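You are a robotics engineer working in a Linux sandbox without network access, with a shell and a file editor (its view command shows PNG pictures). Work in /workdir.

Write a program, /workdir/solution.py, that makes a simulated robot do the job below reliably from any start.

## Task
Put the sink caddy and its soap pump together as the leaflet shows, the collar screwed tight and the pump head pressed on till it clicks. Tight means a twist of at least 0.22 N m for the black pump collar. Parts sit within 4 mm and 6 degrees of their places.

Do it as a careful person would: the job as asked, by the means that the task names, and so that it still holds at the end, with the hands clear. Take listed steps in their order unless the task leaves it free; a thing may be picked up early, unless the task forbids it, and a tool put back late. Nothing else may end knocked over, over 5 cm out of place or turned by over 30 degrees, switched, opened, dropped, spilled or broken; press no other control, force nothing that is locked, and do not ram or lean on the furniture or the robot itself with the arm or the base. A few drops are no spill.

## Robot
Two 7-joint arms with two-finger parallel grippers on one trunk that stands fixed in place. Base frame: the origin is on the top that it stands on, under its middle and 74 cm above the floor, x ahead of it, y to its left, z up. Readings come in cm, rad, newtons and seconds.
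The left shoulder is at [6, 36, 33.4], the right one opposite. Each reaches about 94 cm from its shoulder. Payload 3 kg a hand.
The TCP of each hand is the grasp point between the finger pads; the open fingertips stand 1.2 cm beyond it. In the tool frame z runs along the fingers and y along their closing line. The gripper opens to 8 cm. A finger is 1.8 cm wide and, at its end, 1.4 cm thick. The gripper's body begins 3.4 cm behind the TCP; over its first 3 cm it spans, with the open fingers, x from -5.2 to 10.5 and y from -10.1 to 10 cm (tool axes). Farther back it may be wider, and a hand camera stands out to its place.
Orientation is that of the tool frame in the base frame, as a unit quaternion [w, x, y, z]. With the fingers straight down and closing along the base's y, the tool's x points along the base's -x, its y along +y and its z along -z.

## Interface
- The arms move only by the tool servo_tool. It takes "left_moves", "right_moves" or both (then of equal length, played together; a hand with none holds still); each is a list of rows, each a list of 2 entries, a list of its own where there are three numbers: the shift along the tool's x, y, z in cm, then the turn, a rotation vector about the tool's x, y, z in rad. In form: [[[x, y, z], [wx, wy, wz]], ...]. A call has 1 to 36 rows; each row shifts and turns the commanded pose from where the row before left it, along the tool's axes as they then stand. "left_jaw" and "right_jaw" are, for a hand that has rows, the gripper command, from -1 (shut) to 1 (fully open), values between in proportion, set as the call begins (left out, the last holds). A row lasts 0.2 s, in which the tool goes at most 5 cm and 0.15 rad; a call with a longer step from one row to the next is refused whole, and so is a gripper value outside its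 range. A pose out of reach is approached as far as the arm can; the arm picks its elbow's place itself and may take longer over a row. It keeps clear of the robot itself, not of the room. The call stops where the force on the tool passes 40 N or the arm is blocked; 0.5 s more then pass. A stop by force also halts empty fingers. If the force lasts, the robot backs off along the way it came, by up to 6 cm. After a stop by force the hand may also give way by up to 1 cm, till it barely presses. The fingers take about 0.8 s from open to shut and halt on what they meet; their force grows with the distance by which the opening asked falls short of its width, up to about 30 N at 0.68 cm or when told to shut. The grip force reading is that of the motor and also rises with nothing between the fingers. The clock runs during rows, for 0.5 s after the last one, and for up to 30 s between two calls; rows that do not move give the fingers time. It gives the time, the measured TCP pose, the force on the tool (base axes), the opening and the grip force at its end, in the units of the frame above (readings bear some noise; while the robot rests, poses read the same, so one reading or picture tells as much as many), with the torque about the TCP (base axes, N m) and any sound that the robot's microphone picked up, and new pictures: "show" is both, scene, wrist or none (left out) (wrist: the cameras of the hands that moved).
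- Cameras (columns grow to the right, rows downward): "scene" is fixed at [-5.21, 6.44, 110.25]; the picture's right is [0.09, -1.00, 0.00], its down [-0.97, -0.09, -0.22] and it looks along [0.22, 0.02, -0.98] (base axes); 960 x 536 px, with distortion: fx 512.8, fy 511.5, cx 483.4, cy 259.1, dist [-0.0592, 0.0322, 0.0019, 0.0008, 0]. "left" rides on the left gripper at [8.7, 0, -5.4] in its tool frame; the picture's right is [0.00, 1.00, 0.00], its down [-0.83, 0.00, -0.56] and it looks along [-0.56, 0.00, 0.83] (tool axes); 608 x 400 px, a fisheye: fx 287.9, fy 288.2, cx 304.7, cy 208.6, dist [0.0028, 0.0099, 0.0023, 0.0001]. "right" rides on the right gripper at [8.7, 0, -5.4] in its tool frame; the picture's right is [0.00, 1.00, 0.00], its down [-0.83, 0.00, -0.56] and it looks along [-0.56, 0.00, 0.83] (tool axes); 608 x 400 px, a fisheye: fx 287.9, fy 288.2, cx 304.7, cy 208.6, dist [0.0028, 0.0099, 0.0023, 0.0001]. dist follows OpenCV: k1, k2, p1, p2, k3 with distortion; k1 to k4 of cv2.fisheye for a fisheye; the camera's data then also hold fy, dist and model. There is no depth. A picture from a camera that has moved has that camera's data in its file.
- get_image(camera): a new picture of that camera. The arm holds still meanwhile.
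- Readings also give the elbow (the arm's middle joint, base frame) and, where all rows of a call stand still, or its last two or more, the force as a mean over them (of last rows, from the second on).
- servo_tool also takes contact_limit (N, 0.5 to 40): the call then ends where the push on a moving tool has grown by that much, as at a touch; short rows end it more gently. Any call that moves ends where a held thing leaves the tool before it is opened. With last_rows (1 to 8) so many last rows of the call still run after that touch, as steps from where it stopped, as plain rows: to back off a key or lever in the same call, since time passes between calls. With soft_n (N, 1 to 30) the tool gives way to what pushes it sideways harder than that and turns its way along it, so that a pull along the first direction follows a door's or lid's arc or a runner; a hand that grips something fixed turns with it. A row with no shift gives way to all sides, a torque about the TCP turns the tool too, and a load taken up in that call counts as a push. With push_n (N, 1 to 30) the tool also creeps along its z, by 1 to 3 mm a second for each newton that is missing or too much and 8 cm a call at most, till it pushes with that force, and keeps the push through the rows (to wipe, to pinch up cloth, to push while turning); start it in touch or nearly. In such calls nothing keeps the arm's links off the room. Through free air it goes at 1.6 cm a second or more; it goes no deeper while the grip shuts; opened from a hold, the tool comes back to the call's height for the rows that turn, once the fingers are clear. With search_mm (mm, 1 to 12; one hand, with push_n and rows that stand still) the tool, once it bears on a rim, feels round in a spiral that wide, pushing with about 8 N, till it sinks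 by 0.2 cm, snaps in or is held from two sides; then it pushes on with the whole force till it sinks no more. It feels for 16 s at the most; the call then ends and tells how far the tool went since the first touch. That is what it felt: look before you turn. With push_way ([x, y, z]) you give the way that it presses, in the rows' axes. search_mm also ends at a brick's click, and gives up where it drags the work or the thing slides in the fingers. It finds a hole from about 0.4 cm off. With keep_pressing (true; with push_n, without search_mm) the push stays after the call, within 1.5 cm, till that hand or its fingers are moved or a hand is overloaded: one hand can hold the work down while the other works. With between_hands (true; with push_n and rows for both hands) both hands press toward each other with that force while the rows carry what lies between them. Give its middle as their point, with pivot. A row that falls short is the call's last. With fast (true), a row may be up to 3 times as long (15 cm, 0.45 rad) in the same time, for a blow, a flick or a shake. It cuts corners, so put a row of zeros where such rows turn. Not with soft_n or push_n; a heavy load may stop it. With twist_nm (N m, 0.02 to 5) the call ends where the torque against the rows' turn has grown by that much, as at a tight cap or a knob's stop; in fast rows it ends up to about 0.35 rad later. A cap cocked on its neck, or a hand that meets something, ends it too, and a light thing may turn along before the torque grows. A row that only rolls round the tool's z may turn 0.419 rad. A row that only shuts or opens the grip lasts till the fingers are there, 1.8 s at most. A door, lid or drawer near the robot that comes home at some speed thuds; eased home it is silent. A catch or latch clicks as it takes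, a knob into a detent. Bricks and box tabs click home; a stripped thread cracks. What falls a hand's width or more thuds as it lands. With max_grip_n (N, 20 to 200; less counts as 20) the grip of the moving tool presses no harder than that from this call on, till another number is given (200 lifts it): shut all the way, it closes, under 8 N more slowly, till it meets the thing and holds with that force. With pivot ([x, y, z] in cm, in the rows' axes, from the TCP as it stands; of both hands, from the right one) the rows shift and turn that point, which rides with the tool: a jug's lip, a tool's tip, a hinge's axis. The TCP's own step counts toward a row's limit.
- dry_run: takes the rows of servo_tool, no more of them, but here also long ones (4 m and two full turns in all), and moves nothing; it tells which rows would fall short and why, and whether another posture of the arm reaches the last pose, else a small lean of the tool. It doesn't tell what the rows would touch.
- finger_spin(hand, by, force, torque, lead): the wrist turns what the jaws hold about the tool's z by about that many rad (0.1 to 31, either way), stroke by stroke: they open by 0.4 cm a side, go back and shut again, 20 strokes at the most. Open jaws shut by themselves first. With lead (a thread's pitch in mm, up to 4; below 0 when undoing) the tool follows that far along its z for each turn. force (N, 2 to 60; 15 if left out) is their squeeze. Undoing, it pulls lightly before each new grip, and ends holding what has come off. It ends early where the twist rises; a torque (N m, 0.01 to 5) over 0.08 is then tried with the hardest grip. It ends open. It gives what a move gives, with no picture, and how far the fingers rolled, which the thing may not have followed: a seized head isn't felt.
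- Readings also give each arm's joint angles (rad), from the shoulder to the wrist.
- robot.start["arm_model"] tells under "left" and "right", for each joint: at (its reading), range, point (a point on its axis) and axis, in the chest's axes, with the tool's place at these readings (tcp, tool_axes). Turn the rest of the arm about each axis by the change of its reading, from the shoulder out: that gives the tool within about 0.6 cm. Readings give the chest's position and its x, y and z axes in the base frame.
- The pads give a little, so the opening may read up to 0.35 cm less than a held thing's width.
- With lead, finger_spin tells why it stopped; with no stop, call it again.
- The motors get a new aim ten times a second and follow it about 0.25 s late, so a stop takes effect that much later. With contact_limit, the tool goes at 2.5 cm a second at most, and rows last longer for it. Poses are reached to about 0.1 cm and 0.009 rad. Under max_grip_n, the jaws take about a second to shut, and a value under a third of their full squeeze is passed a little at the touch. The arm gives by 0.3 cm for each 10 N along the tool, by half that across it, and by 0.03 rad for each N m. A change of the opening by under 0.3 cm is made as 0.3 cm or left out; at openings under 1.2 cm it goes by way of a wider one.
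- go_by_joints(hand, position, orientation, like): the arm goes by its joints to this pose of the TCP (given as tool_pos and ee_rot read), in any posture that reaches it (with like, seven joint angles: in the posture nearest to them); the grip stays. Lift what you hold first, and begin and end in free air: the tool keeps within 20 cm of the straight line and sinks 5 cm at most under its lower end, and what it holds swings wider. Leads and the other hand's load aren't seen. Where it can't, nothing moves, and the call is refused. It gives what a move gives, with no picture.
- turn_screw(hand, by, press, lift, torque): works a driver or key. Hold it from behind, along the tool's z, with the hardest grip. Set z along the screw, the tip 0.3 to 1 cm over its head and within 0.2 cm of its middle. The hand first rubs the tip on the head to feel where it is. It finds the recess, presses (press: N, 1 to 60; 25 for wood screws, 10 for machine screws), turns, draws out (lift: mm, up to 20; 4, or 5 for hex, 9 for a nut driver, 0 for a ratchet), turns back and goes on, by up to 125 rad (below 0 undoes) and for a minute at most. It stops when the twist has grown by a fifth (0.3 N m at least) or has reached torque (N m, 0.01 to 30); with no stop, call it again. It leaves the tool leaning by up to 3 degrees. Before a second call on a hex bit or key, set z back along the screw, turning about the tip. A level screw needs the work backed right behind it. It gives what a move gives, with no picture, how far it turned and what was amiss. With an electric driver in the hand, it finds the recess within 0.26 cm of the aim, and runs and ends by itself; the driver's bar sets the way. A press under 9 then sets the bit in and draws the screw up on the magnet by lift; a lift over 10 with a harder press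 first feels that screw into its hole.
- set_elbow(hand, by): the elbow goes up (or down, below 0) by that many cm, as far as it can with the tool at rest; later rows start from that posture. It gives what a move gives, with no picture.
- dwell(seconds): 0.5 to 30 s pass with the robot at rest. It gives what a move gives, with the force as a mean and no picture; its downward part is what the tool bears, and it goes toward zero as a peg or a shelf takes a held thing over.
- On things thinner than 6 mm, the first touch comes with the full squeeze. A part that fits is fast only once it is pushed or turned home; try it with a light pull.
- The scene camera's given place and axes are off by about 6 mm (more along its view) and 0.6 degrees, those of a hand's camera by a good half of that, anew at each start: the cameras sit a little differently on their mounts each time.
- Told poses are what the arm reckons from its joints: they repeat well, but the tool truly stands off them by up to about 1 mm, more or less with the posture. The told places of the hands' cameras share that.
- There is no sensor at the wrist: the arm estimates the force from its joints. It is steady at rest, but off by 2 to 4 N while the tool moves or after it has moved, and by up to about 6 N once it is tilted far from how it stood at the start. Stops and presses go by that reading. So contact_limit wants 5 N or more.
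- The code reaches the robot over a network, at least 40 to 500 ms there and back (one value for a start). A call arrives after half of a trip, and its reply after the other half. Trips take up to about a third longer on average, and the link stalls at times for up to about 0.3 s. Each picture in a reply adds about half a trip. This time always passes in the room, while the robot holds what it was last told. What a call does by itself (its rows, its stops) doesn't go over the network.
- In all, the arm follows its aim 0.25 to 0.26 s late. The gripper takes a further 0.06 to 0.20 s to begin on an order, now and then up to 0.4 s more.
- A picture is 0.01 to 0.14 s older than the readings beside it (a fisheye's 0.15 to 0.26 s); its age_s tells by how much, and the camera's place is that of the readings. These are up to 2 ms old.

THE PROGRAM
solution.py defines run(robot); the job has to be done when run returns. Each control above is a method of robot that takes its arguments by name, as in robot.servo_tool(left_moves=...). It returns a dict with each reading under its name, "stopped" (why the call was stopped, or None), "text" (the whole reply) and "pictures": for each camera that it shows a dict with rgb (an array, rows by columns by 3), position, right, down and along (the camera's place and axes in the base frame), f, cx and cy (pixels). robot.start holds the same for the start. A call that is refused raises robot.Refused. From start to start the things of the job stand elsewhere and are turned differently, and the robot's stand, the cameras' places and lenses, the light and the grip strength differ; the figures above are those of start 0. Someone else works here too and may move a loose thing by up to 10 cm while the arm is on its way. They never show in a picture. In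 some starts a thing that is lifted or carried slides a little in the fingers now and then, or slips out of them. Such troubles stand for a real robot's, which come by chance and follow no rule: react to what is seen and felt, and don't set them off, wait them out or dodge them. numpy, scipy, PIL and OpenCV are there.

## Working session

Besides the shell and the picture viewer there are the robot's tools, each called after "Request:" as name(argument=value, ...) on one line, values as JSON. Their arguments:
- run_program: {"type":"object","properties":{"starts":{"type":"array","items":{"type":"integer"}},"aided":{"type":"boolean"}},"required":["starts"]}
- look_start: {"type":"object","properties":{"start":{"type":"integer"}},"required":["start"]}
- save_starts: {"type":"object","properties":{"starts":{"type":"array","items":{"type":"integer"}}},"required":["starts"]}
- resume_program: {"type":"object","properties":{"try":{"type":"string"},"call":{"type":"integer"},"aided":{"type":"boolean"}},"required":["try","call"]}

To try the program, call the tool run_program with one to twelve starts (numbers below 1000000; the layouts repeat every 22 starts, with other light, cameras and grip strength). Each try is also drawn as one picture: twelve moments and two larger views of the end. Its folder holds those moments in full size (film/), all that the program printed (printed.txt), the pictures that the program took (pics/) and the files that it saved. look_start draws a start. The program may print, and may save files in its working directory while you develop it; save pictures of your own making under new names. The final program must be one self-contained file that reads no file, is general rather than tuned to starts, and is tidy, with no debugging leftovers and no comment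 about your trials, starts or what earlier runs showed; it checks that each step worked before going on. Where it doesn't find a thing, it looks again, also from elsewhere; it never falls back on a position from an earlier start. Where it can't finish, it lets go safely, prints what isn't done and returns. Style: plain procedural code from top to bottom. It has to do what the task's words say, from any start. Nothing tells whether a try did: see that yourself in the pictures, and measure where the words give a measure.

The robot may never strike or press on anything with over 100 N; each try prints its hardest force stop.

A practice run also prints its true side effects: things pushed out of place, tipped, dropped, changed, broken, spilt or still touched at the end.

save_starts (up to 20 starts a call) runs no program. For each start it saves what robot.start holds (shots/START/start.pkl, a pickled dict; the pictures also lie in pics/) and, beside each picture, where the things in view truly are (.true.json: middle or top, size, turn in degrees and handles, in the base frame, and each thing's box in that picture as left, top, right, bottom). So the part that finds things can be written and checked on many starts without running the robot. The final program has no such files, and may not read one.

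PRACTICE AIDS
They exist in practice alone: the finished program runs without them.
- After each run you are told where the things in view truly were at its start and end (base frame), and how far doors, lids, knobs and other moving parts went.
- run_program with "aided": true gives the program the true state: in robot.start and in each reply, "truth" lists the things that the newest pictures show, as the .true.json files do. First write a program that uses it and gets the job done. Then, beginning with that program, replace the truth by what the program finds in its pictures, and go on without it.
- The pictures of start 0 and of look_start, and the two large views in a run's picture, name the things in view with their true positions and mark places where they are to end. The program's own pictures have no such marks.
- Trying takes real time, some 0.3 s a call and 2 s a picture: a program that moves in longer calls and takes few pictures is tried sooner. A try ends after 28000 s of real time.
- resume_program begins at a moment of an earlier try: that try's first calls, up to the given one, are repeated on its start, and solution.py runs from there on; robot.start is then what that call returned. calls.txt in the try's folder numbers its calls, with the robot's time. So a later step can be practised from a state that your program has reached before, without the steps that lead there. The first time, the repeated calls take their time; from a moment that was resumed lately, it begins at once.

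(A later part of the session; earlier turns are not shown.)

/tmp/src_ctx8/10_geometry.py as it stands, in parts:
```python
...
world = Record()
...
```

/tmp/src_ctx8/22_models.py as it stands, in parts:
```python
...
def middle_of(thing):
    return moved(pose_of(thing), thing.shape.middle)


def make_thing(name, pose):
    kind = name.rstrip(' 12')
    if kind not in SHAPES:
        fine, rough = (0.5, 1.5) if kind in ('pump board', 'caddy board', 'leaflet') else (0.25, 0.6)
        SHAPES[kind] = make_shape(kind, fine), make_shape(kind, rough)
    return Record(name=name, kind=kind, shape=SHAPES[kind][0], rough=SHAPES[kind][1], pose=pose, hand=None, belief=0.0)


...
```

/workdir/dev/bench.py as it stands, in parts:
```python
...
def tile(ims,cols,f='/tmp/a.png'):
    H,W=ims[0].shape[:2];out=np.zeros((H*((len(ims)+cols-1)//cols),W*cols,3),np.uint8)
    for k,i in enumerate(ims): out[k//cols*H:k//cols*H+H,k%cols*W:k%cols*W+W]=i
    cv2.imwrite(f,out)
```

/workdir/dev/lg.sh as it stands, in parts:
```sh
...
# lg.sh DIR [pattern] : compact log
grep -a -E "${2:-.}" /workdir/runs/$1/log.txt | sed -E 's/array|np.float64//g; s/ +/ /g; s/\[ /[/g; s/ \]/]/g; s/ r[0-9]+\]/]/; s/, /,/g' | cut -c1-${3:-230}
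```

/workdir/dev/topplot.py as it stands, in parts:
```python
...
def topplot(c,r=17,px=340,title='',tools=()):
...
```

```bash
cd /workdir; for s in 58 64 66 67 69 59; do echo == $s; awk '/MARK grid/,/MARK brush/' runs/019_start$s/log.txt | grep "plan\|miss\|slid\|push\|after\|TROUBLE\|aside\|searched" | sed 's/array//g;s/np.float64//g' | cut -c1-200; done
```

```text
== 58
[377 t734 r1640] plan grid ('left', (6.2), ([-0. , -0. ,  1.7]), ([ 0.,  0., -1.]), ([ 1.18,  0.59,  0.03,  1.87, -0.03,  0.68, -1.93]))
[398 t768 r1695] miss grid [ 0.05  0.04 -0.64]
[400 t772 r1702] slid grid None short 0.04 [-0.3  0.8  4.1] [-0.02 -0.01  0.04]
[405 t776 r1714] after grid [31.34  1.49  2.91] s0.61 lean[ 3.39 -0.86] 0.58 [0.44 0.57 0.58 0.56 0.57 0.16] [-0.76 -0.04  0.48] 0.06 TRUE grid=[31.2, 1.4, 3.1] y-91.0 t0
[410 t792 r1731] pushed grid None [-3.   0.8 -0.3] [ 2.06  0.07 -0.06] 2.0
[414 t795 r1740] after grid [32.33  1.41  2.45] s0.63 lean[0.03 0.08] 0.65 [0.65 0.64 0.62 0.4  0.42 0.63] [ 0.06 -0.06  0.01] 0.0 TRUE grid=[32.3, 1.5, 2.5] y-90.0 t0
[414 t795 r1741] plan stone ('left', (6.0), ([-0.  , -0.22,  2.42]), ([ 0.  ,  0.26, -0.97]), ([ 0.77,  0.56,  0.54,  2.18, -0.47,  0.28, -0.19]))
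[431 t820 r1779] miss stone [-0.02 -0.01 -0.63]
[433 t826 r1785] slid stone stopped in row 7 (left hand): the force on the tool changed by as much as was asked; the commanded pose now lies on the row's line, as far along as the tool got short 0.22 
[438 t830 r1798] after stone [31.88  1.56  4.47] s0.69 lean[ 0.34 -0.46] 0.67 [0.67 0.43 0.45 0.36 0.23 0.24] [-0.19  0.02  0.06] 0.01 TRUE stone=[32.0, 1.6, 4.5] y90.0 t0
== 64
[374 t715 r1606] plan grid ('right', (5.6), ([0.  , 1.93, 1.68]), ([-0.  , -0.26, -0.97]), ([ 0.73, -0.06, -0.03,  2.89,  0.26,  0.55,  0.32]))
[394 t750 r1666] miss grid [ 0.08 -0.02 -0.64]
[396 t755 r1672] slid grid None short 0.05 [-0.4 -0.7 -0.2] [-0.08  0.04  0.05]
[401 t760 r1685] after grid [31.26 11.69  3.07] s0.72 lean[ 0.38 -0.72] 0.73 [0.38 0.47 0.62 0.73 0.66 0.25] [-0.99  0.06  0.59] 0.03 TRUE grid=[31.2, 11.7, 3.1] y-89.0 t0
[404 t772 r1698] pushed grid None [-3.1 -3.1 -2.4] [ 1.99  0.02 -0.01] 2.0
[408 t776 r1709] after grid [32.38 11.68  2.48] s0.76 lean[-0.09 -0.38] 0.76 [0.76 0.32 0.28 0.25 0.22 0.71] [ 0.1   0.05 -0.01] 0.01 TRUE grid=[32.3, 11.7, 2.5] y-90.0 t0
[408 t776 r1711] plan stone None
[408 t776 r1716] aside stone [18.04 10.89  0.1 ] [0. 0. 1.]
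[444 t860 r1830] plan stone ('right', (4.3), ([-0. , -1.6,  2.1]), ([ 0.,  0., -1.]), ([ 0.09,  0.82,  1.18,  2.3 , -1.13,  0.84, -2.68]))
[467 t904 r1916] miss stone [ 0.01  0.04 -0.64]
[469 t909 r1922] slid stone None short -0.02 [-1.  -1.6 -3.4] [-0.06  0.03 -0.02]
[474 t914 r1935] after stone [32.11 11.64  4.52] s0.67 lean[0.1 0. ] 0.68 [0.68 0.32 0.43 0.42 0.33 0.36] [-0.08  0.08  0.07] 0.06 TRUE stone=[32.1, 11.7, 4.5] y-94.0 t0
== 66
[524 t1092 r2283] plan grid ('left', (6.8), ([-0.  , -0.22,  2.02]), ([ 0.  ,  0.26, -0.97]), ([ 0.19,  0.7 ,  1.04,  2.3 , -1.58,  0.65,  0.93]))
[545 t1131 r2347] miss grid [ 0.    0.15 -0.58]
[547 t1135 r2353] slid grid None short 0.02 [-1.2  0.6  3.1] [-0.02 -0.03  0.02]
[552 t1140 r2365] after grid [31.01  6.53  2.91] s0.65 lean[ 0.74 -0.73] 0.62 [0.39 0.59 0.6  0.58 0.62 0.15] [-1.22  0.    0.44] 0.02 TRUE grid=[31.3, 6.4, 3.1] y-90.0 t0
[560 t1161 r2392] pushed grid None [-0.6 -0.2 -0.4] [ 1.98  0.01 -0.01] 2.0
[565 t1170 r2408] after grid [32.25  6.47  2.73] s0.70 lean[-0.09  4.13] 0.67 [0.53 0.55 0.55 0.47 0.42 0.67] [ 0.01 -0.12  0.25] 0.07 TRUE grid=[32.3, 6.5, 2.8] y-90.0 t4
[569 t1183 r2423] pushed grid None [-1.4  1.4 -0.1] [ 2.01 -0.02  0.04] 2.0
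[574 t1191 r2438] after grid [32.23  6.41  2.73] s0.65 lean[0.01 4.44] 0.69 [0.55 0.69 0.64 0.49 0.45 0.54] [-0.03 -0.16  0.26] 0.08 TRUE grid=[32.3, 6.5, 2.8] y-90.0 t4
[578 t1203 r2453] pushed grid None [-2.3  0.7 -1. ] [ 1.98 -0.01  0.  ] 2.0
[583 t1211 r2469] after grid [32.2   6.47  2.73] s0.73 lean[0.01 4.1 ] 0.69 [0.56 0.68 0.65 0.5  0.45 0.69] [-0.08 -0.11  0.26] 0.07 TRUE grid=[32.3, 6.5, 2.8] y-90.0 t4
[583 t1211 r2471] plan stone None
[583 t1211 r2476] aside stone [18.07  5.75  0.1 ] [0. 0. 1.]
[621 t1296 r2607] plan stone ('right', (4.9), ([-0.  , -1.6 ,  2.45]), ([ 0.,  0., -1.]), ([ 0.55,  0.27,  0.68,  2.55, -0.42,  0.42, -3.11]))
[634 t1319 r2635] glide missed right stopped in row 5 (right hand): the held thing left the tool; the commanded pose is now the measured one [ 0.04  0.03 -0.14] [ 0. -0. -0.] [ 0.59  0.34  0.62  2.53 
[634 t1319 r2635] TROUBLE stone the right hand did not arrive (stopped in row 5 (right hand): the held thing left the tool; the commanded pose is now the measured one)
    pick(thing, plan)
    note('TROUBLE', name, trouble)  # DEV
    if a[0] in('TROUBLE','search','plan') and world.reply['t']>json.load(open('/workdir/modes.json')).get('cap',1e9): raise Abort('too long')
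== 67
[442 t1070 r2215] plan grid ('left', (5.9), ([-0.  , -0.13,  1.68]), ([ 0.  ,  0.26, -0.97]), ([ 0.93,  0.38,  0.29,  2.26, -0.11,  0.63, -2.16]))
[462 t1116 r2302] miss grid [ 0.03  0.08 -0.59]
[464 t1121 r2310] slid grid None short 0.04 [2.2 1.  3.2] [ 0.01 -0.05  0.04]
[469 t1127 r2327] after grid [31.01 11.53  3.01] s0.60 lean[ 0.21 -0.73] 0.58 [0.31 0.33 0.52 0.5  0.58 0.15] [-1.27 -0.03  0.44] 0.01 TRUE grid=[31.3, 11.4, 3.1] y-90.0 t0
[478 t1156 r2361] pushed grid None [-5.4 -2.3 -1.8] [1.98 0.04 0.01] 2.0
[483 t1165 r2379] after grid [32.28 11.55  2.85] s0.73 lean[0.05 3.6 ] 0.71 [0.49 0.61 0.57 0.45 0.43 0.71] [-0.01 -0.03  0.28] 0.07 TRUE grid=[32.3, 11.5, 2.8] y-90.0 t4
[487 t1179 r2395] pushed grid None [-5.  -0.5 -1.3] [ 1.99  0.01 -0.04] 2.0
[492 t1188 r2412] after grid [32.28 11.54  2.84] s0.74 lean[0.06 3.55] 0.72 [0.5  0.61 0.58 0.46 0.45 0.72] [-0.01 -0.04  0.27] 0.06 TRUE grid=[32.3, 11.5, 2.8] y-90.0 t4
[496 t1201 r2427] pushed grid None [-5.1 -1.8 -1.1] [ 1.96  0.01 -0.01] 2.0
[501 t1211 r2445] after grid [32.3  11.51  2.83] s0.73 lean[-0.04  3.89] 0.72 [0.49 0.61 0.57 0.47 0.45 0.72] [ 0.   -0.06  0.26] 0.07 TRUE grid=[32.3, 11.5, 2.8] y-90.0 t4
[501 t1211 r2446] plan stone ('left', (7.6), ([-0.  , -0.22,  2.42]), ([ 0.  ,  0.26, -0.97]), ([ 0.28,  0.58,  0.96,  2.45, -0.77,  0.32, -0.48]))
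[523 t1256 r2527] miss stone [ 0.02  0.04 -0.55]
[525 t1261 r2534] slid stone stopped in row 5 (left hand): the force on the tool changed by as much as was asked; the commanded pose now lies on the row's line, as far along as the tool got short 0.54
[526 t1279 r2592] searched None short -0.01 [-3.   1.2  7.7] [ 0.04  0.72 -0.01] left joints allow a turn about the tool's z of: [1.222, -4.363] | the left tool went since the first touch: [0.05, 0.77
[531 t1286 r2612] after stone [32.07 11.4   4.6 ] s0.44 lean[-0.1  -0.23] 0.39 [0.39 0.29 0.26 0.35 0.14 0.24] [-0.16 -0.15  0.05] 0.01 TRUE stone=[32.0, 12.3, 4.5] y-89.0 t0
== 69
[439 t1008 r2089] plan grid ('right', (8.4), ([-0.  ,  1.58,  2.02]), ([ 0.  ,  0.26, -0.97]), ([-0.89,  0.45,  1.27,  2.76,  2.59, -0.5 ,  0.75]))
[458 t1067 r2188] TROUBLE grid the right arm was stopped (stopped in row 8 (right hand): the arm was blocked (arm near the robot's body); the commanded pose is now the measured one)
[468 t1083 r2231] miss grid [ 0.02  0.11 -0.72]
[470 t1088 r2238] slid grid None short 0.01 [ 1.   1.9 -0.1] [0.05 0.02 0.01]
[475 t1094 r2254] after grid [26.23 16.66  2.76] s0.71 lean[ 6.86 -0.22] 0.71 [0.53 0.58 0.71 0.63 0.52 0.13] [-0.84  0.01  0.32] 0.12 TRUE grid=[26.3, 16.6, 2.9] y-90.0 t7
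[478 t1107 r2269] pushed grid None [-1.   0.7 -1.7] [2.04 0.07 0.06] 2.0
[482 t1110 r2282] after grid [27.21 16.66  2.45] s0.72 lean[-0.29 -0.09] 0.74 [0.74 0.74 0.37 0.3  0.28 0.69] [ 0.04 -0.02  0.  ] 0.01 TRUE grid=[27.2, 16.6, 2.5] y-91.0 t0
[482 t1110 r2285] plan stone ('left', (10.8), ([-0.  , -0.75,  2.28]), ([ 0.  ,  0.26, -0.97]), ([ 1.11,  0.31,  0.25,  2.43, -1.28,  0.31,  1.07]))
[506 t1164 r2371] miss stone [ 0.03  0.08 -0.59]
[508 t1168 r2379] slid stone stopped in row 7 (left hand): the force on the tool changed by as much as was asked; the commanded pose now lies on the row's line, as far along as the tool got short 0.08
[513 t1174 r2396] after stone [27.01 16.64  4.48] s0.69 lean[-0.37 -0.13] 0.68 [0.68 0.44 0.4  0.39 0.27 0.23] [-0.11 -0.01  0.06] 0.04 TRUE stone=[27.1, 16.6, 4.5] y-92.0 t0
== 59
[428 t1000 r1961] plan grid ('right', (6.3), ([-0.  , -0.  ,  2.05]), ([ 0.,  0., -1.]), ([ 2.15,  0.34, -1.23,  2.66, -2.48, -0.37,  1.27]))
[437 t1020 r1986] TROUBLE grid the grid cannot be set in as it is held
[466 t1133 r2181] plan grid ('right', (3.9), ([-0. , -1.8,  1.7]), ([ 0.,  0., -1.]), ([ 0.06,  0.8 ,  1.19,  2.35, -1.14,  0.82, -1.07]))
[487 t1179 r2267] miss grid [ 0.01  0.2  -0.68]
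[489 t1186 r2277] slid grid None short 0.03 [ 1.2  1.3 -0.7] [-0.    0.01  0.03]
[494 t1191 r2291] after grid [31.1  11.63  2.94] s0.60 lean[ 0.67 -0.42] 0.57 [0.28 0.45 0.5  0.57 0.5  0.15] [-1.06  0.03  0.48] 0.02 TRUE grid=[31.3, 11.6, 3.1] y-91.0 t0
[497 t1204 r2307] pushed grid None [ 0.7 -1.  -0.4] [ 1.99  0.   -0.01] 2.0
[501 t1208 r2319] after grid [32.34 11.59  2.44] s0.68 lean[-0.67  0.03] 0.68 [0.68 0.67 0.31 0.4  0.36 0.65] [ 0.11 -0.01 -0.02] 0.01 TRUE grid=[32.3, 11.6, 2.5] y-90.0 t0
[501 t1208 r2320] plan stone ('left', (8.7), ([-0.  , -2.35,  2.28]), ([ 0.  ,  0.26, -0.97]), ([ 0.66,  0.75,  0.7 ,  1.87, -0.3 ,  0.75, -1.62]))
[522 t1251 r2388] miss stone [ 0.01 -0.01 -0.63]
[524 t1256 r2397] slid stone stopped in row 7 (left hand): the force on the tool changed by as much as was asked; the commanded pose now lies on the row's line, as far along as the tool got short 0.22
[529 t1262 r2411] after stone [32.06 11.5   4.49] s0.58 lean[-0.25  0.27] 0.5 [0.5  0.27 0.24 0.27 0.23 0.16] [-0.02 -0.03  0.06] 0.06 TRUE stone=[32.2, 11.4, 4.5] y-94.0 t0
```

```bash
cd /workdir; cat > /tmp/m/e.py <<'E'
exec(open('/workdir/dev/bench.py').read())
exec(open('/workdir/dev/topplot.py').read())
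def restore(d,tag):
    for f in sorted(glob.glob('/workdir/runs/%s/ck_*.pkl'%d)):
        c=pickle.load(open(f,'rb'))
        if c['tag']==tag or tag is None:
            vars(world).update(c['w']);world.reply=c['reply'];world.things={}
            for n,dd in c['things'].items():
                world.things[n]=make_thing(n,dd['pose']);vars(world.things[n]).update(dd)
            world.truth=c['truth'];return world.things
if __name__=='__main__':
  ims=[]
  for d,n in (('019_start51','ball'),('019_start61','ball'),('019_start56','head'),('019_start64','stone'),('019_start59','ball'),('019_start66','ball')):
    T=restore(d,n);print(d,middle_of(T[n]).round(1),T[n].belief,{k:round(t.belief,2) for k,t in T.items() if t.belief<0.45},'leaflet' in T and middle_of(T['leaflet']).round(1))
    ims.append(topplot(middle_of(T[n]),17,420,d+n))
  tile(ims,3)
E
OPENBLAS_NUM_THREADS=1 python /tmp/m/e.py; for s in 66 59; do echo == $s; awk '/MARK ball/,/MARK plunger/' runs/019_start$s/log.txt | grep -v "watch\|  try\|  perch\|base \[" | sed 's/array//g;s/np.float64//g' | cut -c1-210; done
```

```text
019_start51 [24.9 41.8  1.2] 0.3857624765971389 {'base': np.float64(0.41), 'caddy board': np.float64(0.33), 'leaflet': 0.0, 'ball': np.float64(0.39)} [64.1  1.1 13.2]
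019_start61 [31.5 26.5  0.7] 0.8965551723321823 {'base': np.float64(0.42), 'pump board': np.float64(0.42), 'caddy board': np.float64(0.34), 'leaflet': 0.0, 'plunger': np.float64(0.41)} [63.3  9.2 13.2]
019_start56 [18.7 40.6  1.2] 0.5270102688024708 {'base': np.float64(0.45), 'caddy board': np.float64(0.34), 'leaflet': 0.0, 'barrel': np.float64(0.44), 'spring': 0.0, 'ball': 0.0} [64.2  2.5 13.2]
019_start64 [ 19.  -25.6   1.8] 0.5491610407452959 {'base': np.float64(0.4), 'pump board': np.float64(0.42), 'caddy board': np.float64(0.34), 'leaflet': 0.0, 'spring': 0.0, 'ball': 0.0} [64.   7.  13.2]
019_start59 [51.5 31.5  0.7] 0.7392772437283008 {'base': np.float64(0.3), 'pump board': np.float64(0.3), 'caddy board': np.float64(0.27), 'leaflet': 0.0, 'stone': np.float64(0.44)} [65.3 10.3 13.2]
019_start66 [49.2 31.9  1.5] 0.5606860009406437 {'base': np.float64(0.44), 'caddy board': np.float64(0.29), 'leaflet': 0.0} [64.5  5.6 13.2]
== 66
[114 t214 r708] === MARK ball
[114 t214 r709] plan ball ('left', (1.3), ([-0.  ,  0.  ,  1.35]), ([ 0.,  0., -1.]), ([ 0.09,  0.18,  0.  ,  2.61,  0.  ,  0.35, -1.22]))
[117 t221 r715] confirm ball [49.36 32.13  1.48] s0.32 lean[0.   0.07] 0.17 0.56 TRUE ball=[49.2, 31.7, 1.5] y37.0 t0
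[119 t224 r719] confirm ball [49.41 32.05  1.48] s0.33 lean[0.   0.07] 0.19 0.56 TRUE ball=[49.2, 31.7, 1.5] y37.0 t0
[121 t227 r721] gripped ball 1.24 1.4 [-2.3 -1.8  2.3]
[123 t229 r724] in hand ball 0.7 ((0.02), ([0.01, 0.  , 0.02]), 0) ((0.62), ([ 0.11,  0.  , -0.41]), 0)
[126 t233 r732] in hand ball 0.74 ((0.26), ([-0.08, -0.  , -0.09]), -1) ((0.66), ([ 0.12,  0.  , -0.4 ]), 0)
[131 t240 r744] in hand ball 0.66 ((0.02), ([ 0.02, -0.  ,  0.03]), 0) ((0.25), ([ 0.08,  0.01, -0.4 ]), 0)
[131 t240 r745] both ball [32.59 15.49 15.26] s0.67 lean[14.8   0.12] bottle [32.69 15.48  6.46] s0.59 lean[-0.17  0.08] barrel [32.68 15.47  7.56] s0.63 lean[-0.15 -0.03] TRUE ball=[32.1, 15.5, 15.0] y-71.0 t1
[131 t240 r745] miss ball [ 0.09 -0.02 -0.58]
[133 t244 r748] slid ball stopped in row 4 (left hand): the force on the tool changed by as much as was asked; the commanded pose now lies on the row's line, as far along as the tool got short 0.47 [-1.2 -1.8  
[134 t261 r778] searched None short 0.47 [ 2.1 -0.7 10.9] [-0.76  0.15  0.47] left joints allow a turn about the tool's z of: [0.873, -4.887] | the left tool went since the first touch: [-0.81, 0.15, 0.01]
[135 t262 r780] glide missed left None [ 0.12 -0.02 -0.33] [-0.  0. -0.] [ 0.59 -0.18  0.02  2.78  0.22  0.76 -2.71] left joints allow a turn about the tool's z of: [0.873, -4.887]
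[139 t266 r789] in hand ball 0.71 ((0.02), ([ 0.02, -0.  ,  0.03]), 0) ((0.27), ([ 0.04,  0.01, -0.38]), 0)
[139 t266 r789] both ball [32.67 15.54 15.27] s0.71 lean[14.67  0.87] bottle [32.66 15.47  6.46] s0.63 lean[-0.2   0.14] barrel [32.66 15.46  7.56] s0.62 lean[-0.18  0.03] TRUE ball=[32.2, 15.6, 15.0] y-71.0 t1
[139 t266 r789] miss ball [-0.01 -0.08 -0.6 ]
[141 t269 r793] slid ball stopped in row 4 (left hand): the force on the tool changed by as much as was asked; the commanded pose now lies on the row's line, as far along as the tool got short 0.47 [-0.6 -0.1  
[142 t286 r830] searched None short 0.48 [0.4 0.6 7.6] [-0.04 -0.02  0.48] left joints allow a turn about the tool's z of: [0.873, -4.887] | the left tool went since the first touch: [-0.1, -0.06, 0.03]
[146 t290 r842] in hand ball 0.74 ((0.02), ([ 0.02, -0.  ,  0.03]), 0) ((0.29), ([ 0.01,  0.01, -0.36]), -1) ((0.15), ([1.02, 0.  , 0.43]), 0)
[146 t290 r842] both ball [32.56 15.47 15.06] s0.76 lean[14.94  1.2 ] bottle [32.63 15.46  6.47] s0.65 lean[-0.22  0.14] barrel [32.63 15.45  7.57] s0.65 lean[-0.2   0.03] TRUE ball=[32.2, 15.5, 14.9] y-70.0 t1
[146 t290 r842] miss ball [ 0.07 -0.03 -0.38]
[148 t293 r846] slid ball stopped in row 4 (left hand): the force on the tool changed by as much as was asked; the commanded pose now lies on the row's line, as far along as the tool got short 0.44 [-0.2 -0.3  
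[149 t310 r880] searched None short 0.35 [-1.9  2.5 11.3] [ 0.41 -0.12  0.35] left joints allow a turn about the tool's z of: [0.873, -4.887] | the left tool went since the first touch: [0.4, -0.12, -0.07]
[150 t311 r883] TROUBLE ball the ball does not go in
[153 t313 r886] in hand ball 0.65 ((0.05), ([ 0.02, -0.  ,  0.03]), 0) ((0.57), ([-0.01,  0.01, -0.34]), -1)
[156 t318 r892] in hand ball 0.46 ((0.17), ([ 0.02, -0.  ,  0.02]), 0) ((0.38), ([ 0.01,  0.01, -0.33]), -1) ((0.21), ([-0.9 , -0.01, -1.36]), 0)
[161 t327 r908] in hand ball 0.22 ((0.35), ([ 0.  ,  0.  , -0.03]), 0) ((0.18), ([ 0.02,  0.  , -0.33]), -1) ((0.17), ([1.07, 0.  , 0.03]), 0)
[161 t327 r908] TROUBLE ball it is not clear how the ball is held
[179 t370 r958] search ball 0.72 [17.89 -6.04  0.67] 0.02 TRUE ball=[17.8, -6.0, 0.7] y-113.0 t12
[183 t381 r973] search ball 0.7 [17.95 -5.96  0.68] 0.11 TRUE ball=[17.8, -6.0, 0.7] y-113.0 t12
[183 t381 r975] plan ball ('left', (1.4), ([-0.  ,  0.  ,  1.35]), ([ 0.,  0., -1.]), ([-0.09,  0.75,  1.23,  2.5 , -1.19,  0.77, -1.03]))
[188 t391 r984] confirm ball [17.81 -6.08  0.69] s0.76 lean[-0.1  -0.04] 0.72 0.7 TRUE ball=[17.8, -6.0, 0.7] y-113.0 t12
[190 t394 r988] confirm ball [17.81 -6.09  0.69] s0.66 lean[-0.09 -0.04] 0.37 0.7 TRUE ball=[17.8, -6.0, 0.7] y-113.0 t12
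[192 t397 r990] gripped ball 1.24 1.4 [-1.  -0.8  3.5]
[194 t398 r993] in hand ball 0.85 ((0.85), ([-0.01,  0.01, -0.05]), 0)
[197 t405 r1001] in hand ball 0.85 ((0.85), ([-0.01,  0.01, -0.04]), 0)
[202 t413 r1014] in hand ball 0.78 ((0.39), ([-0.01,  0.  , -0.04]), 0) ((0.22), ([ 0.81, -0.01,  0.71]), -1)
[202 t413 r1014] both ball [32.67 15.59 15.27] s0.78 lean[14.79 -0.16] bottle [32.61 15.58  6.47] s0.73 lean[-0.22  0.11] barrel [32.61 15.57  7.57] s0.66 lean[-0.2 -0. ] TRUE ball=[32.6, 15.6, 15.2] y70.0 t24 
[202 t413 r1014] miss ball [-0.06 -0.02 -0.59]
[204 t416 r1018] slid ball None short 0.14 [-1.8 -1.2  4.7] [ 0.04 -0.03  0.14]
[209 t423 r1026] bore barrel [32.61 15.57  7.57] s0.66 lean[-0.2 -0. ] ball 42.27 0.98  TRUE barrel=[32.5, 15.6, 7.5] y-137.0 t0
[209 t423 r1026] === MARK spring
[209 t423 r1030] plan spring ('right', (3.0), ([-0.  ,  0.  ,  2.55]), ([ 0.,  0., -1.]), ([ 1.24,  0.55,  0.  ,  1.93,  0.  ,  0.67, -0.32]))
[215 t435 r1042] confirm spring [26.16 23.24  1.84] s0.69 lean[-0.05  0.  ] 0.69 0.64 TRUE spring=[26.1, 23.2, 1.9] y-16.0 t0
[217 t438 r1046] confirm spring [26.15 23.24  1.85] s0.70 lean[-0.37  0.  ] 0.68 0.64 TRUE spring=[26.1, 23.2, 1.9] y-16.0 t0
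[219 t441 r1049] gripped spring 1.35 1.45 [0.4 0.9 1.8]
[221 t443 r1053] in hand spring 0.45 ((0.45), ([-0.09, -0.  ,  0.03]), -5)
[225 t448 r1062] in hand spring 0.57 ((0.57), ([-0.04, -0.  ,  0.04]), 0) ((0.55), ([-0.49,  0.  , -1.66]), 24)
[230 t456 r1078] in hand spring 0.83 ((0.5), ([-0.01, -0.  ,  0.04]), 1) ((0.55), ([-0.05,  0.01, -1.39]), 26)
[230 t456 r1078] both spring [32.64 15.59 17.13] s0.82 lean[-25.06   0.04] bottle [32.59 15.64  6.47] s0.59 lean[-0.24  0.1 ] barrel [32.59 15.63  7.57] s0.50 lean[-0.22 -0.01] TRUE spring=[32.7, 15.6, 15.6] y7
[230 t456 r1078] miss spring [-0.52  0.04 -2.17]
[231 t460 r1083] glide missed right stopped in row 7 (right hand): the force on the tool changed by as much as was asked; the commanded pose now lies on the row's line, as far along as the tool got [0.22 0.01 0
[231 t460 r1083] TROUBLE spring the right hand did not arrive (stopped in row 7 (right hand): the force on the tool changed by as much as was asked; the commanded pose now lies on the row's line, as far along a
[234 t461 r1089] in hand spring 0.75 ((0.59), ([-0.06,  0.02,  0.01]), -1) ((0.67), ([-0.07,  0.01, -1.46]), 26) ((0.49), ([-0.35,  0.  , -1.7 ]), 24)
[237 t469 r1103] in hand spring 0.58 ((0.58), ([-0.06, -0.  ,  0.01]), 0) ((0.26), ([-0.06,  0.03, -1.5 ]), 25) ((0.47), ([ 0.07, -0.02, -0.14]), 24) ((0.53), ([-0.13, -0.01,  0.12]), -10)
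[242 t476 r1118] in hand spring 0.62 ((0.58), ([-0.06, -0.01, -0.  ]), -1) ((0.38), ([-0.11, -0.01,  0.1 ]), -11)
[242 t476 r1119] both spring [32.55 15.58 15.69] s0.60 lean[-0.99  0.14] bottle [32.56 15.6   6.47] s0.61 lean[-0.23  0.06] barrel [32.55 15.59  7.57] s0.57 lean[-0.21 -0.05] TRUE spring=[32.5, 15.6, 15.6] y-10
[242 t476 r1119] miss spring [-0.02  0.02 -0.62]
[244 t481 r1124] slid spring None short -0.0 [ 0.3 -0.4  0.8] [ 0.02  0.06 -0.  ]
[249 t487 r1133] bore barrel [32.55 15.59  7.57] s0.78 lean[-0.21 -0.05] spring 0.78 0.0  TRUE barrel=[32.5, 15.6, 7.5] y-138.0 t0
[249 t487 r1133] === MARK plunger
== 59
[95 t208 r683] === MARK ball
[95 t208 r687] plan ball None
[95 t208 r711] aside ball [ 8.04 12.81  0.08] [0. 0. 1.]
[98 t228 r724] confirm ball [51.22 31.78  0.65] s0.23 lean[-1.15 -1.36] 0.29 0.74 TRUE ball=[51.5, 31.5, 0.7] y-76.0 t0
[100 t231 r727] confirm ball [51.22 31.78  0.65] s0.18 lean[-1.16 -1.36] 0.2 0.74 TRUE ball=[51.5, 31.5, 0.7] y-76.0 t0
[101 t234 r729] glide missed left stopped in row 7 (left hand): the force on the tool changed by as much as was asked; the commanded pose now lies on the row's line, as far along as the tool got [-0.02  0.01  0
[101 t234 r729] TROUBLE ball the left hand did not arrive (stopped in row 7 (left hand): the force on the tool changed by as much as was asked; the commanded pose now lies on the row's line, as far along as the
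[104 t239 r737] plan ball ('left', (5.2), ([0.55, 0.  , 1.7 ]), ([ 0.,  0., -1.]), ([ 0.35,  0.23, -0.27,  2.75, -0.18, -0.11,  0.24]))
[107 t244 r741] confirm ball [51.56 31.47  0.66] s0.48 lean[-15.94  -0.77] 0.58 0.74 TRUE ball=[51.5, 31.5, 0.7] y-76.0 t0
[109 t247 r744] confirm ball [51.57 31.47  0.66] s0.48 lean[-15.94  -0.77] 0.58 0.74 TRUE ball=[51.5, 31.5, 0.7] y-76.0 t0
[111 t251 r747] gripped ball 1.23 1.4 [-0.6  0.9  1.3]
[113 t253 r751] in hand ball 0.55 ((0.55), ([-0.09,  0.  , -0.08]), -1)
[116 t258 r757] in hand ball 0.79 ((0.69), ([-0.05,  0.04, -0.12]), 0) ((0.71), ([ 0.16,  0.05, -0.3 ]), 0)
[121 t266 r772] in hand ball 0.62 ((0.59), ([-0.07,  0.01, -0.1 ]), 0) ((0.43), ([ 0.15,  0.06, -0.3 ]), 0)
[121 t266 r772] both ball [32.88 20.53 15.03] s0.67 lean[15.45 -0.11] bottle [32.67 20.67  6.41] s0.68 lean[-0.22  0.21] barrel [32.7  20.66  7.51] s0.50 lean[0.06 0.06] TRUE ball=[32.8, 20.4, 15.1] y-76.0 t31 
[121 t266 r772] miss ball [-0.19  0.13 -0.41]
[124 t268 r778] in hand ball 0.65 ((0.61), ([-0.07,  0.01, -0.1 ]), 0) ((0.47), ([ 0.14,  0.03, -0.28]), 0)
[124 t268 r779] both ball [32.72 20.59 14.65] s0.66 lean[15.12  0.01] bottle [32.66 20.67  6.41] s0.68 lean[-0.22  0.22] barrel [32.69 20.66  7.51] s0.59 lean[0.06 0.08] TRUE ball=[32.6, 20.5, 14.8] y-76.0 t31 
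[124 t268 r779] miss ball [-0.03  0.06 -0.03]
[126 t273 r782] slid ball None short -0.01 [1.  0.2 0.9] [-0.02 -0.03 -0.01]
[131 t280 r790] bore barrel [32.69 20.66  7.51] s0.69 lean[0.06 0.08] ball 30.19 0.96  TRUE barrel=[32.6, 20.6, 7.5] y-106.0 t0
[131 t280 r790] === MARK spring
[131 t280 r802] plan spring ('left', (2.6), ([0.22, 0.  , 2.87]), ([-0.26,  0.  , -0.97]), ([-0.02, -0.04, -0.03,  2.81,  0.2 ,  0.62,  0.29]))
[134 t290 r812] confirm spring [36.53 35.41  1.83] s0.65 lean[ 0.21 -0.16] 0.62 0.58 TRUE spring=[36.5, 35.4, 1.9] y26.0 t0
[136 t294 r817] confirm spring [36.52 35.44  1.84] s0.68 lean[ 0.34 -0.47] 0.66 0.58 TRUE spring=[36.5, 35.4, 1.9] y26.0 t0
[138 t298 r821] gripped spring 1.32 1.45 [0.7 0.3 1.9]
[139 t298 r824] STOP servo_tool stopped in row 6 (left hand): the held thing left the tool; the commanded pose is now the measured one
[139 t300 r824] glide missed left stopped in row 6 (left hand): the held thing left the tool; the commanded pose is now the measured one [-0.06  0.01 -0.06] [-0.  0.  0.] [ 0.06 -0.01 -0.06  2.85  0.23  0.54  0
[139 t300 r824] TROUBLE spring the left hand did not arrive (stopped in row 6 (left hand): the held thing left the tool; the commanded pose is now the measured one)
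[151 t329 r859] search spring 0.58 [38.69 38.23  1.84] 0.02 TRUE spring=[38.7, 38.1, 1.9] y-97.0 t180
[155 t343 r876] search spring 0.53 [38.72 38.12  2.02] 2.51 TRUE spring=[38.7, 38.1, 1.9] y-97.0 t180
[155 t343 r881] plan spring ('left', (2.1), ([0.13, 0.  , 2.53]), ([-0.26,  0.  , -0.97]), ([-0.03,  0.03,  0.02,  2.71, -0.17,  0.66, -0.38]))
[158 t352 r888] confirm spring [38.73 38.03  2.02] s0.72 lean[1.95 1.56] 0.65 0.53 TRUE spring=[38.7, 38.1, 1.9] y-97.0 t180
[160 t355 r891] confirm spring [38.73 38.03  2.02] s0.32 lean[1.96 1.51] 0.18 0.53 TRUE spring=[32.5, 33.3, 1.9] y-95.0 t180
[160 t355 r891] TROUBLE spring the spring is not where it was
[170 t379 r915] search spring 0.61 [32.49 33.37  1.84] 0.01 TRUE spring=[32.5, 33.3, 1.9] y-95.0 t180
[174 t393 r932] search spring 0.58 [32.47 33.26  1.84] 0.02 TRUE spring=[32.5, 33.3, 1.9] y-95.0 t180
[174 t393 r938] plan spring ('right', (3.6), ([0.13, 0.  , 2.53]), ([-0.26,  0.  , -0.97]), ([ 1.08,  0.73,  0.13,  1.71, -0.11,  0.45, -3.19]))
[181 t412 r956] confirm spring [32.42 33.05  1.85] s0.58 lean[-0.13 -0.05] 0.52 0.58 TRUE spring=[32.5, 33.3, 1.9] y-95.0 t180
[183 t415 r960] confirm spring [32.48 33.14  1.85] s0.60 lean[-0.36  0.07] 0.58 0.58 TRUE spring=[32.5, 33.3, 1.9] y-95.0 t180
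[185 t420 r963] gripped spring 1.36 1.45 [ 1.3 -1.8 -0.7]
[187 t422 r967] in hand spring 0.49 ((0.49), ([-0.  ,  0.03,  0.02]), 0) ((0.42), ([-0.31,  0.  ,  0.42]), -7) ((0.4), ([-0.24,  0.01,  0.32]), -3)
[190 t427 r975] in hand spring 0.56 ((0.56), ([ 0.  ,  0.04, -0.03]), 2) ((0.46), ([ 0.04,  0.04, -0.04]), 3)
[195 t436 r991] in hand spring 0.53 ((0.45), ([ 0.05,  0.07, -0.03]), 1)
[195 t436 r991] both spring [32.59 20.6  15.71] s0.56 lean[ 0.65 -0.45] bottle [32.53 20.52  6.41] s0.47 lean[-0.23  0.22] barrel [32.56 20.5   7.5 ] s0.58 lean[0.05 0.07] TRUE spring=[32.7, 20.7, 15.7] y-169.0
[195 t436 r991] miss spring [-0.01 -0.11 -0.71]
[197 t442 r996] slid spring None short 0.03 [ 1.1  0.1 -0.4] [-0.    0.04  0.03]
[202 t454 r1007] bore barrel [32.56 20.5   7.5 ] s0.70 lean[0.05 0.07] spring 0.94 0.0  TRUE barrel=[32.6, 20.6, 7.5] y-106.0 t0
[202 t454 r1007] === MARK plunger
```

View /tmp/a.png

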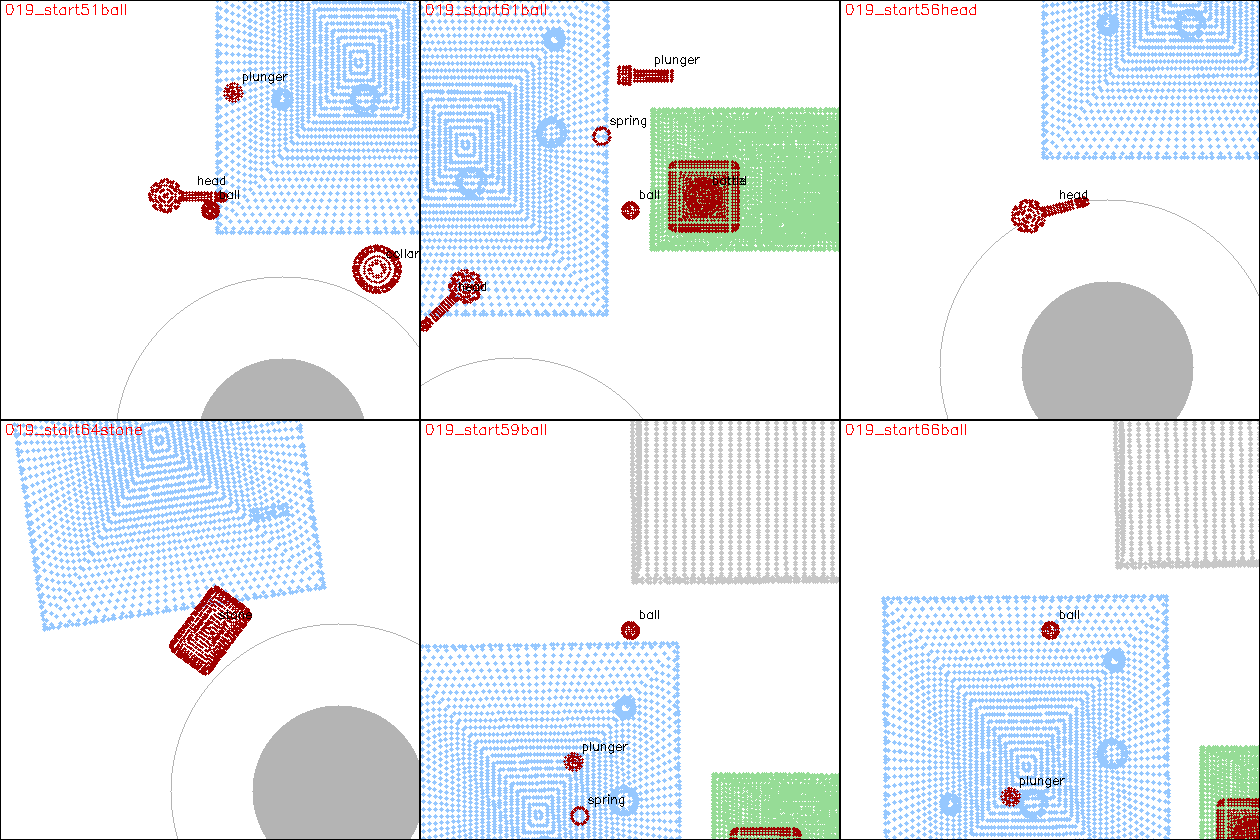

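```bash
cd /workdir; wc -l src/*; ls runs | tail -15
```

```text
    75 src/10_geometry.py
    83 src/20_shapes.py
   106 src/22_models.py
   119 src/30_camera.py
   173 src/35_fit.py
   300 src/40_see.py
   214 src/50_arm.py
   223 src/60_motion.py
    93 src/65_watch.py
   147 src/70_plan.py
   155 src/75_stock.py
   226 src/80_handle.py
   153 src/85_places.py
   256 src/90_steps.py
  2323 total
018_start47
018_start52
018_start55
018_start60
018_start65
019_start51
019_start53
019_start56
019_start58
019_start59
019_start61
019_start64
019_start66
019_start67
019_start69
```

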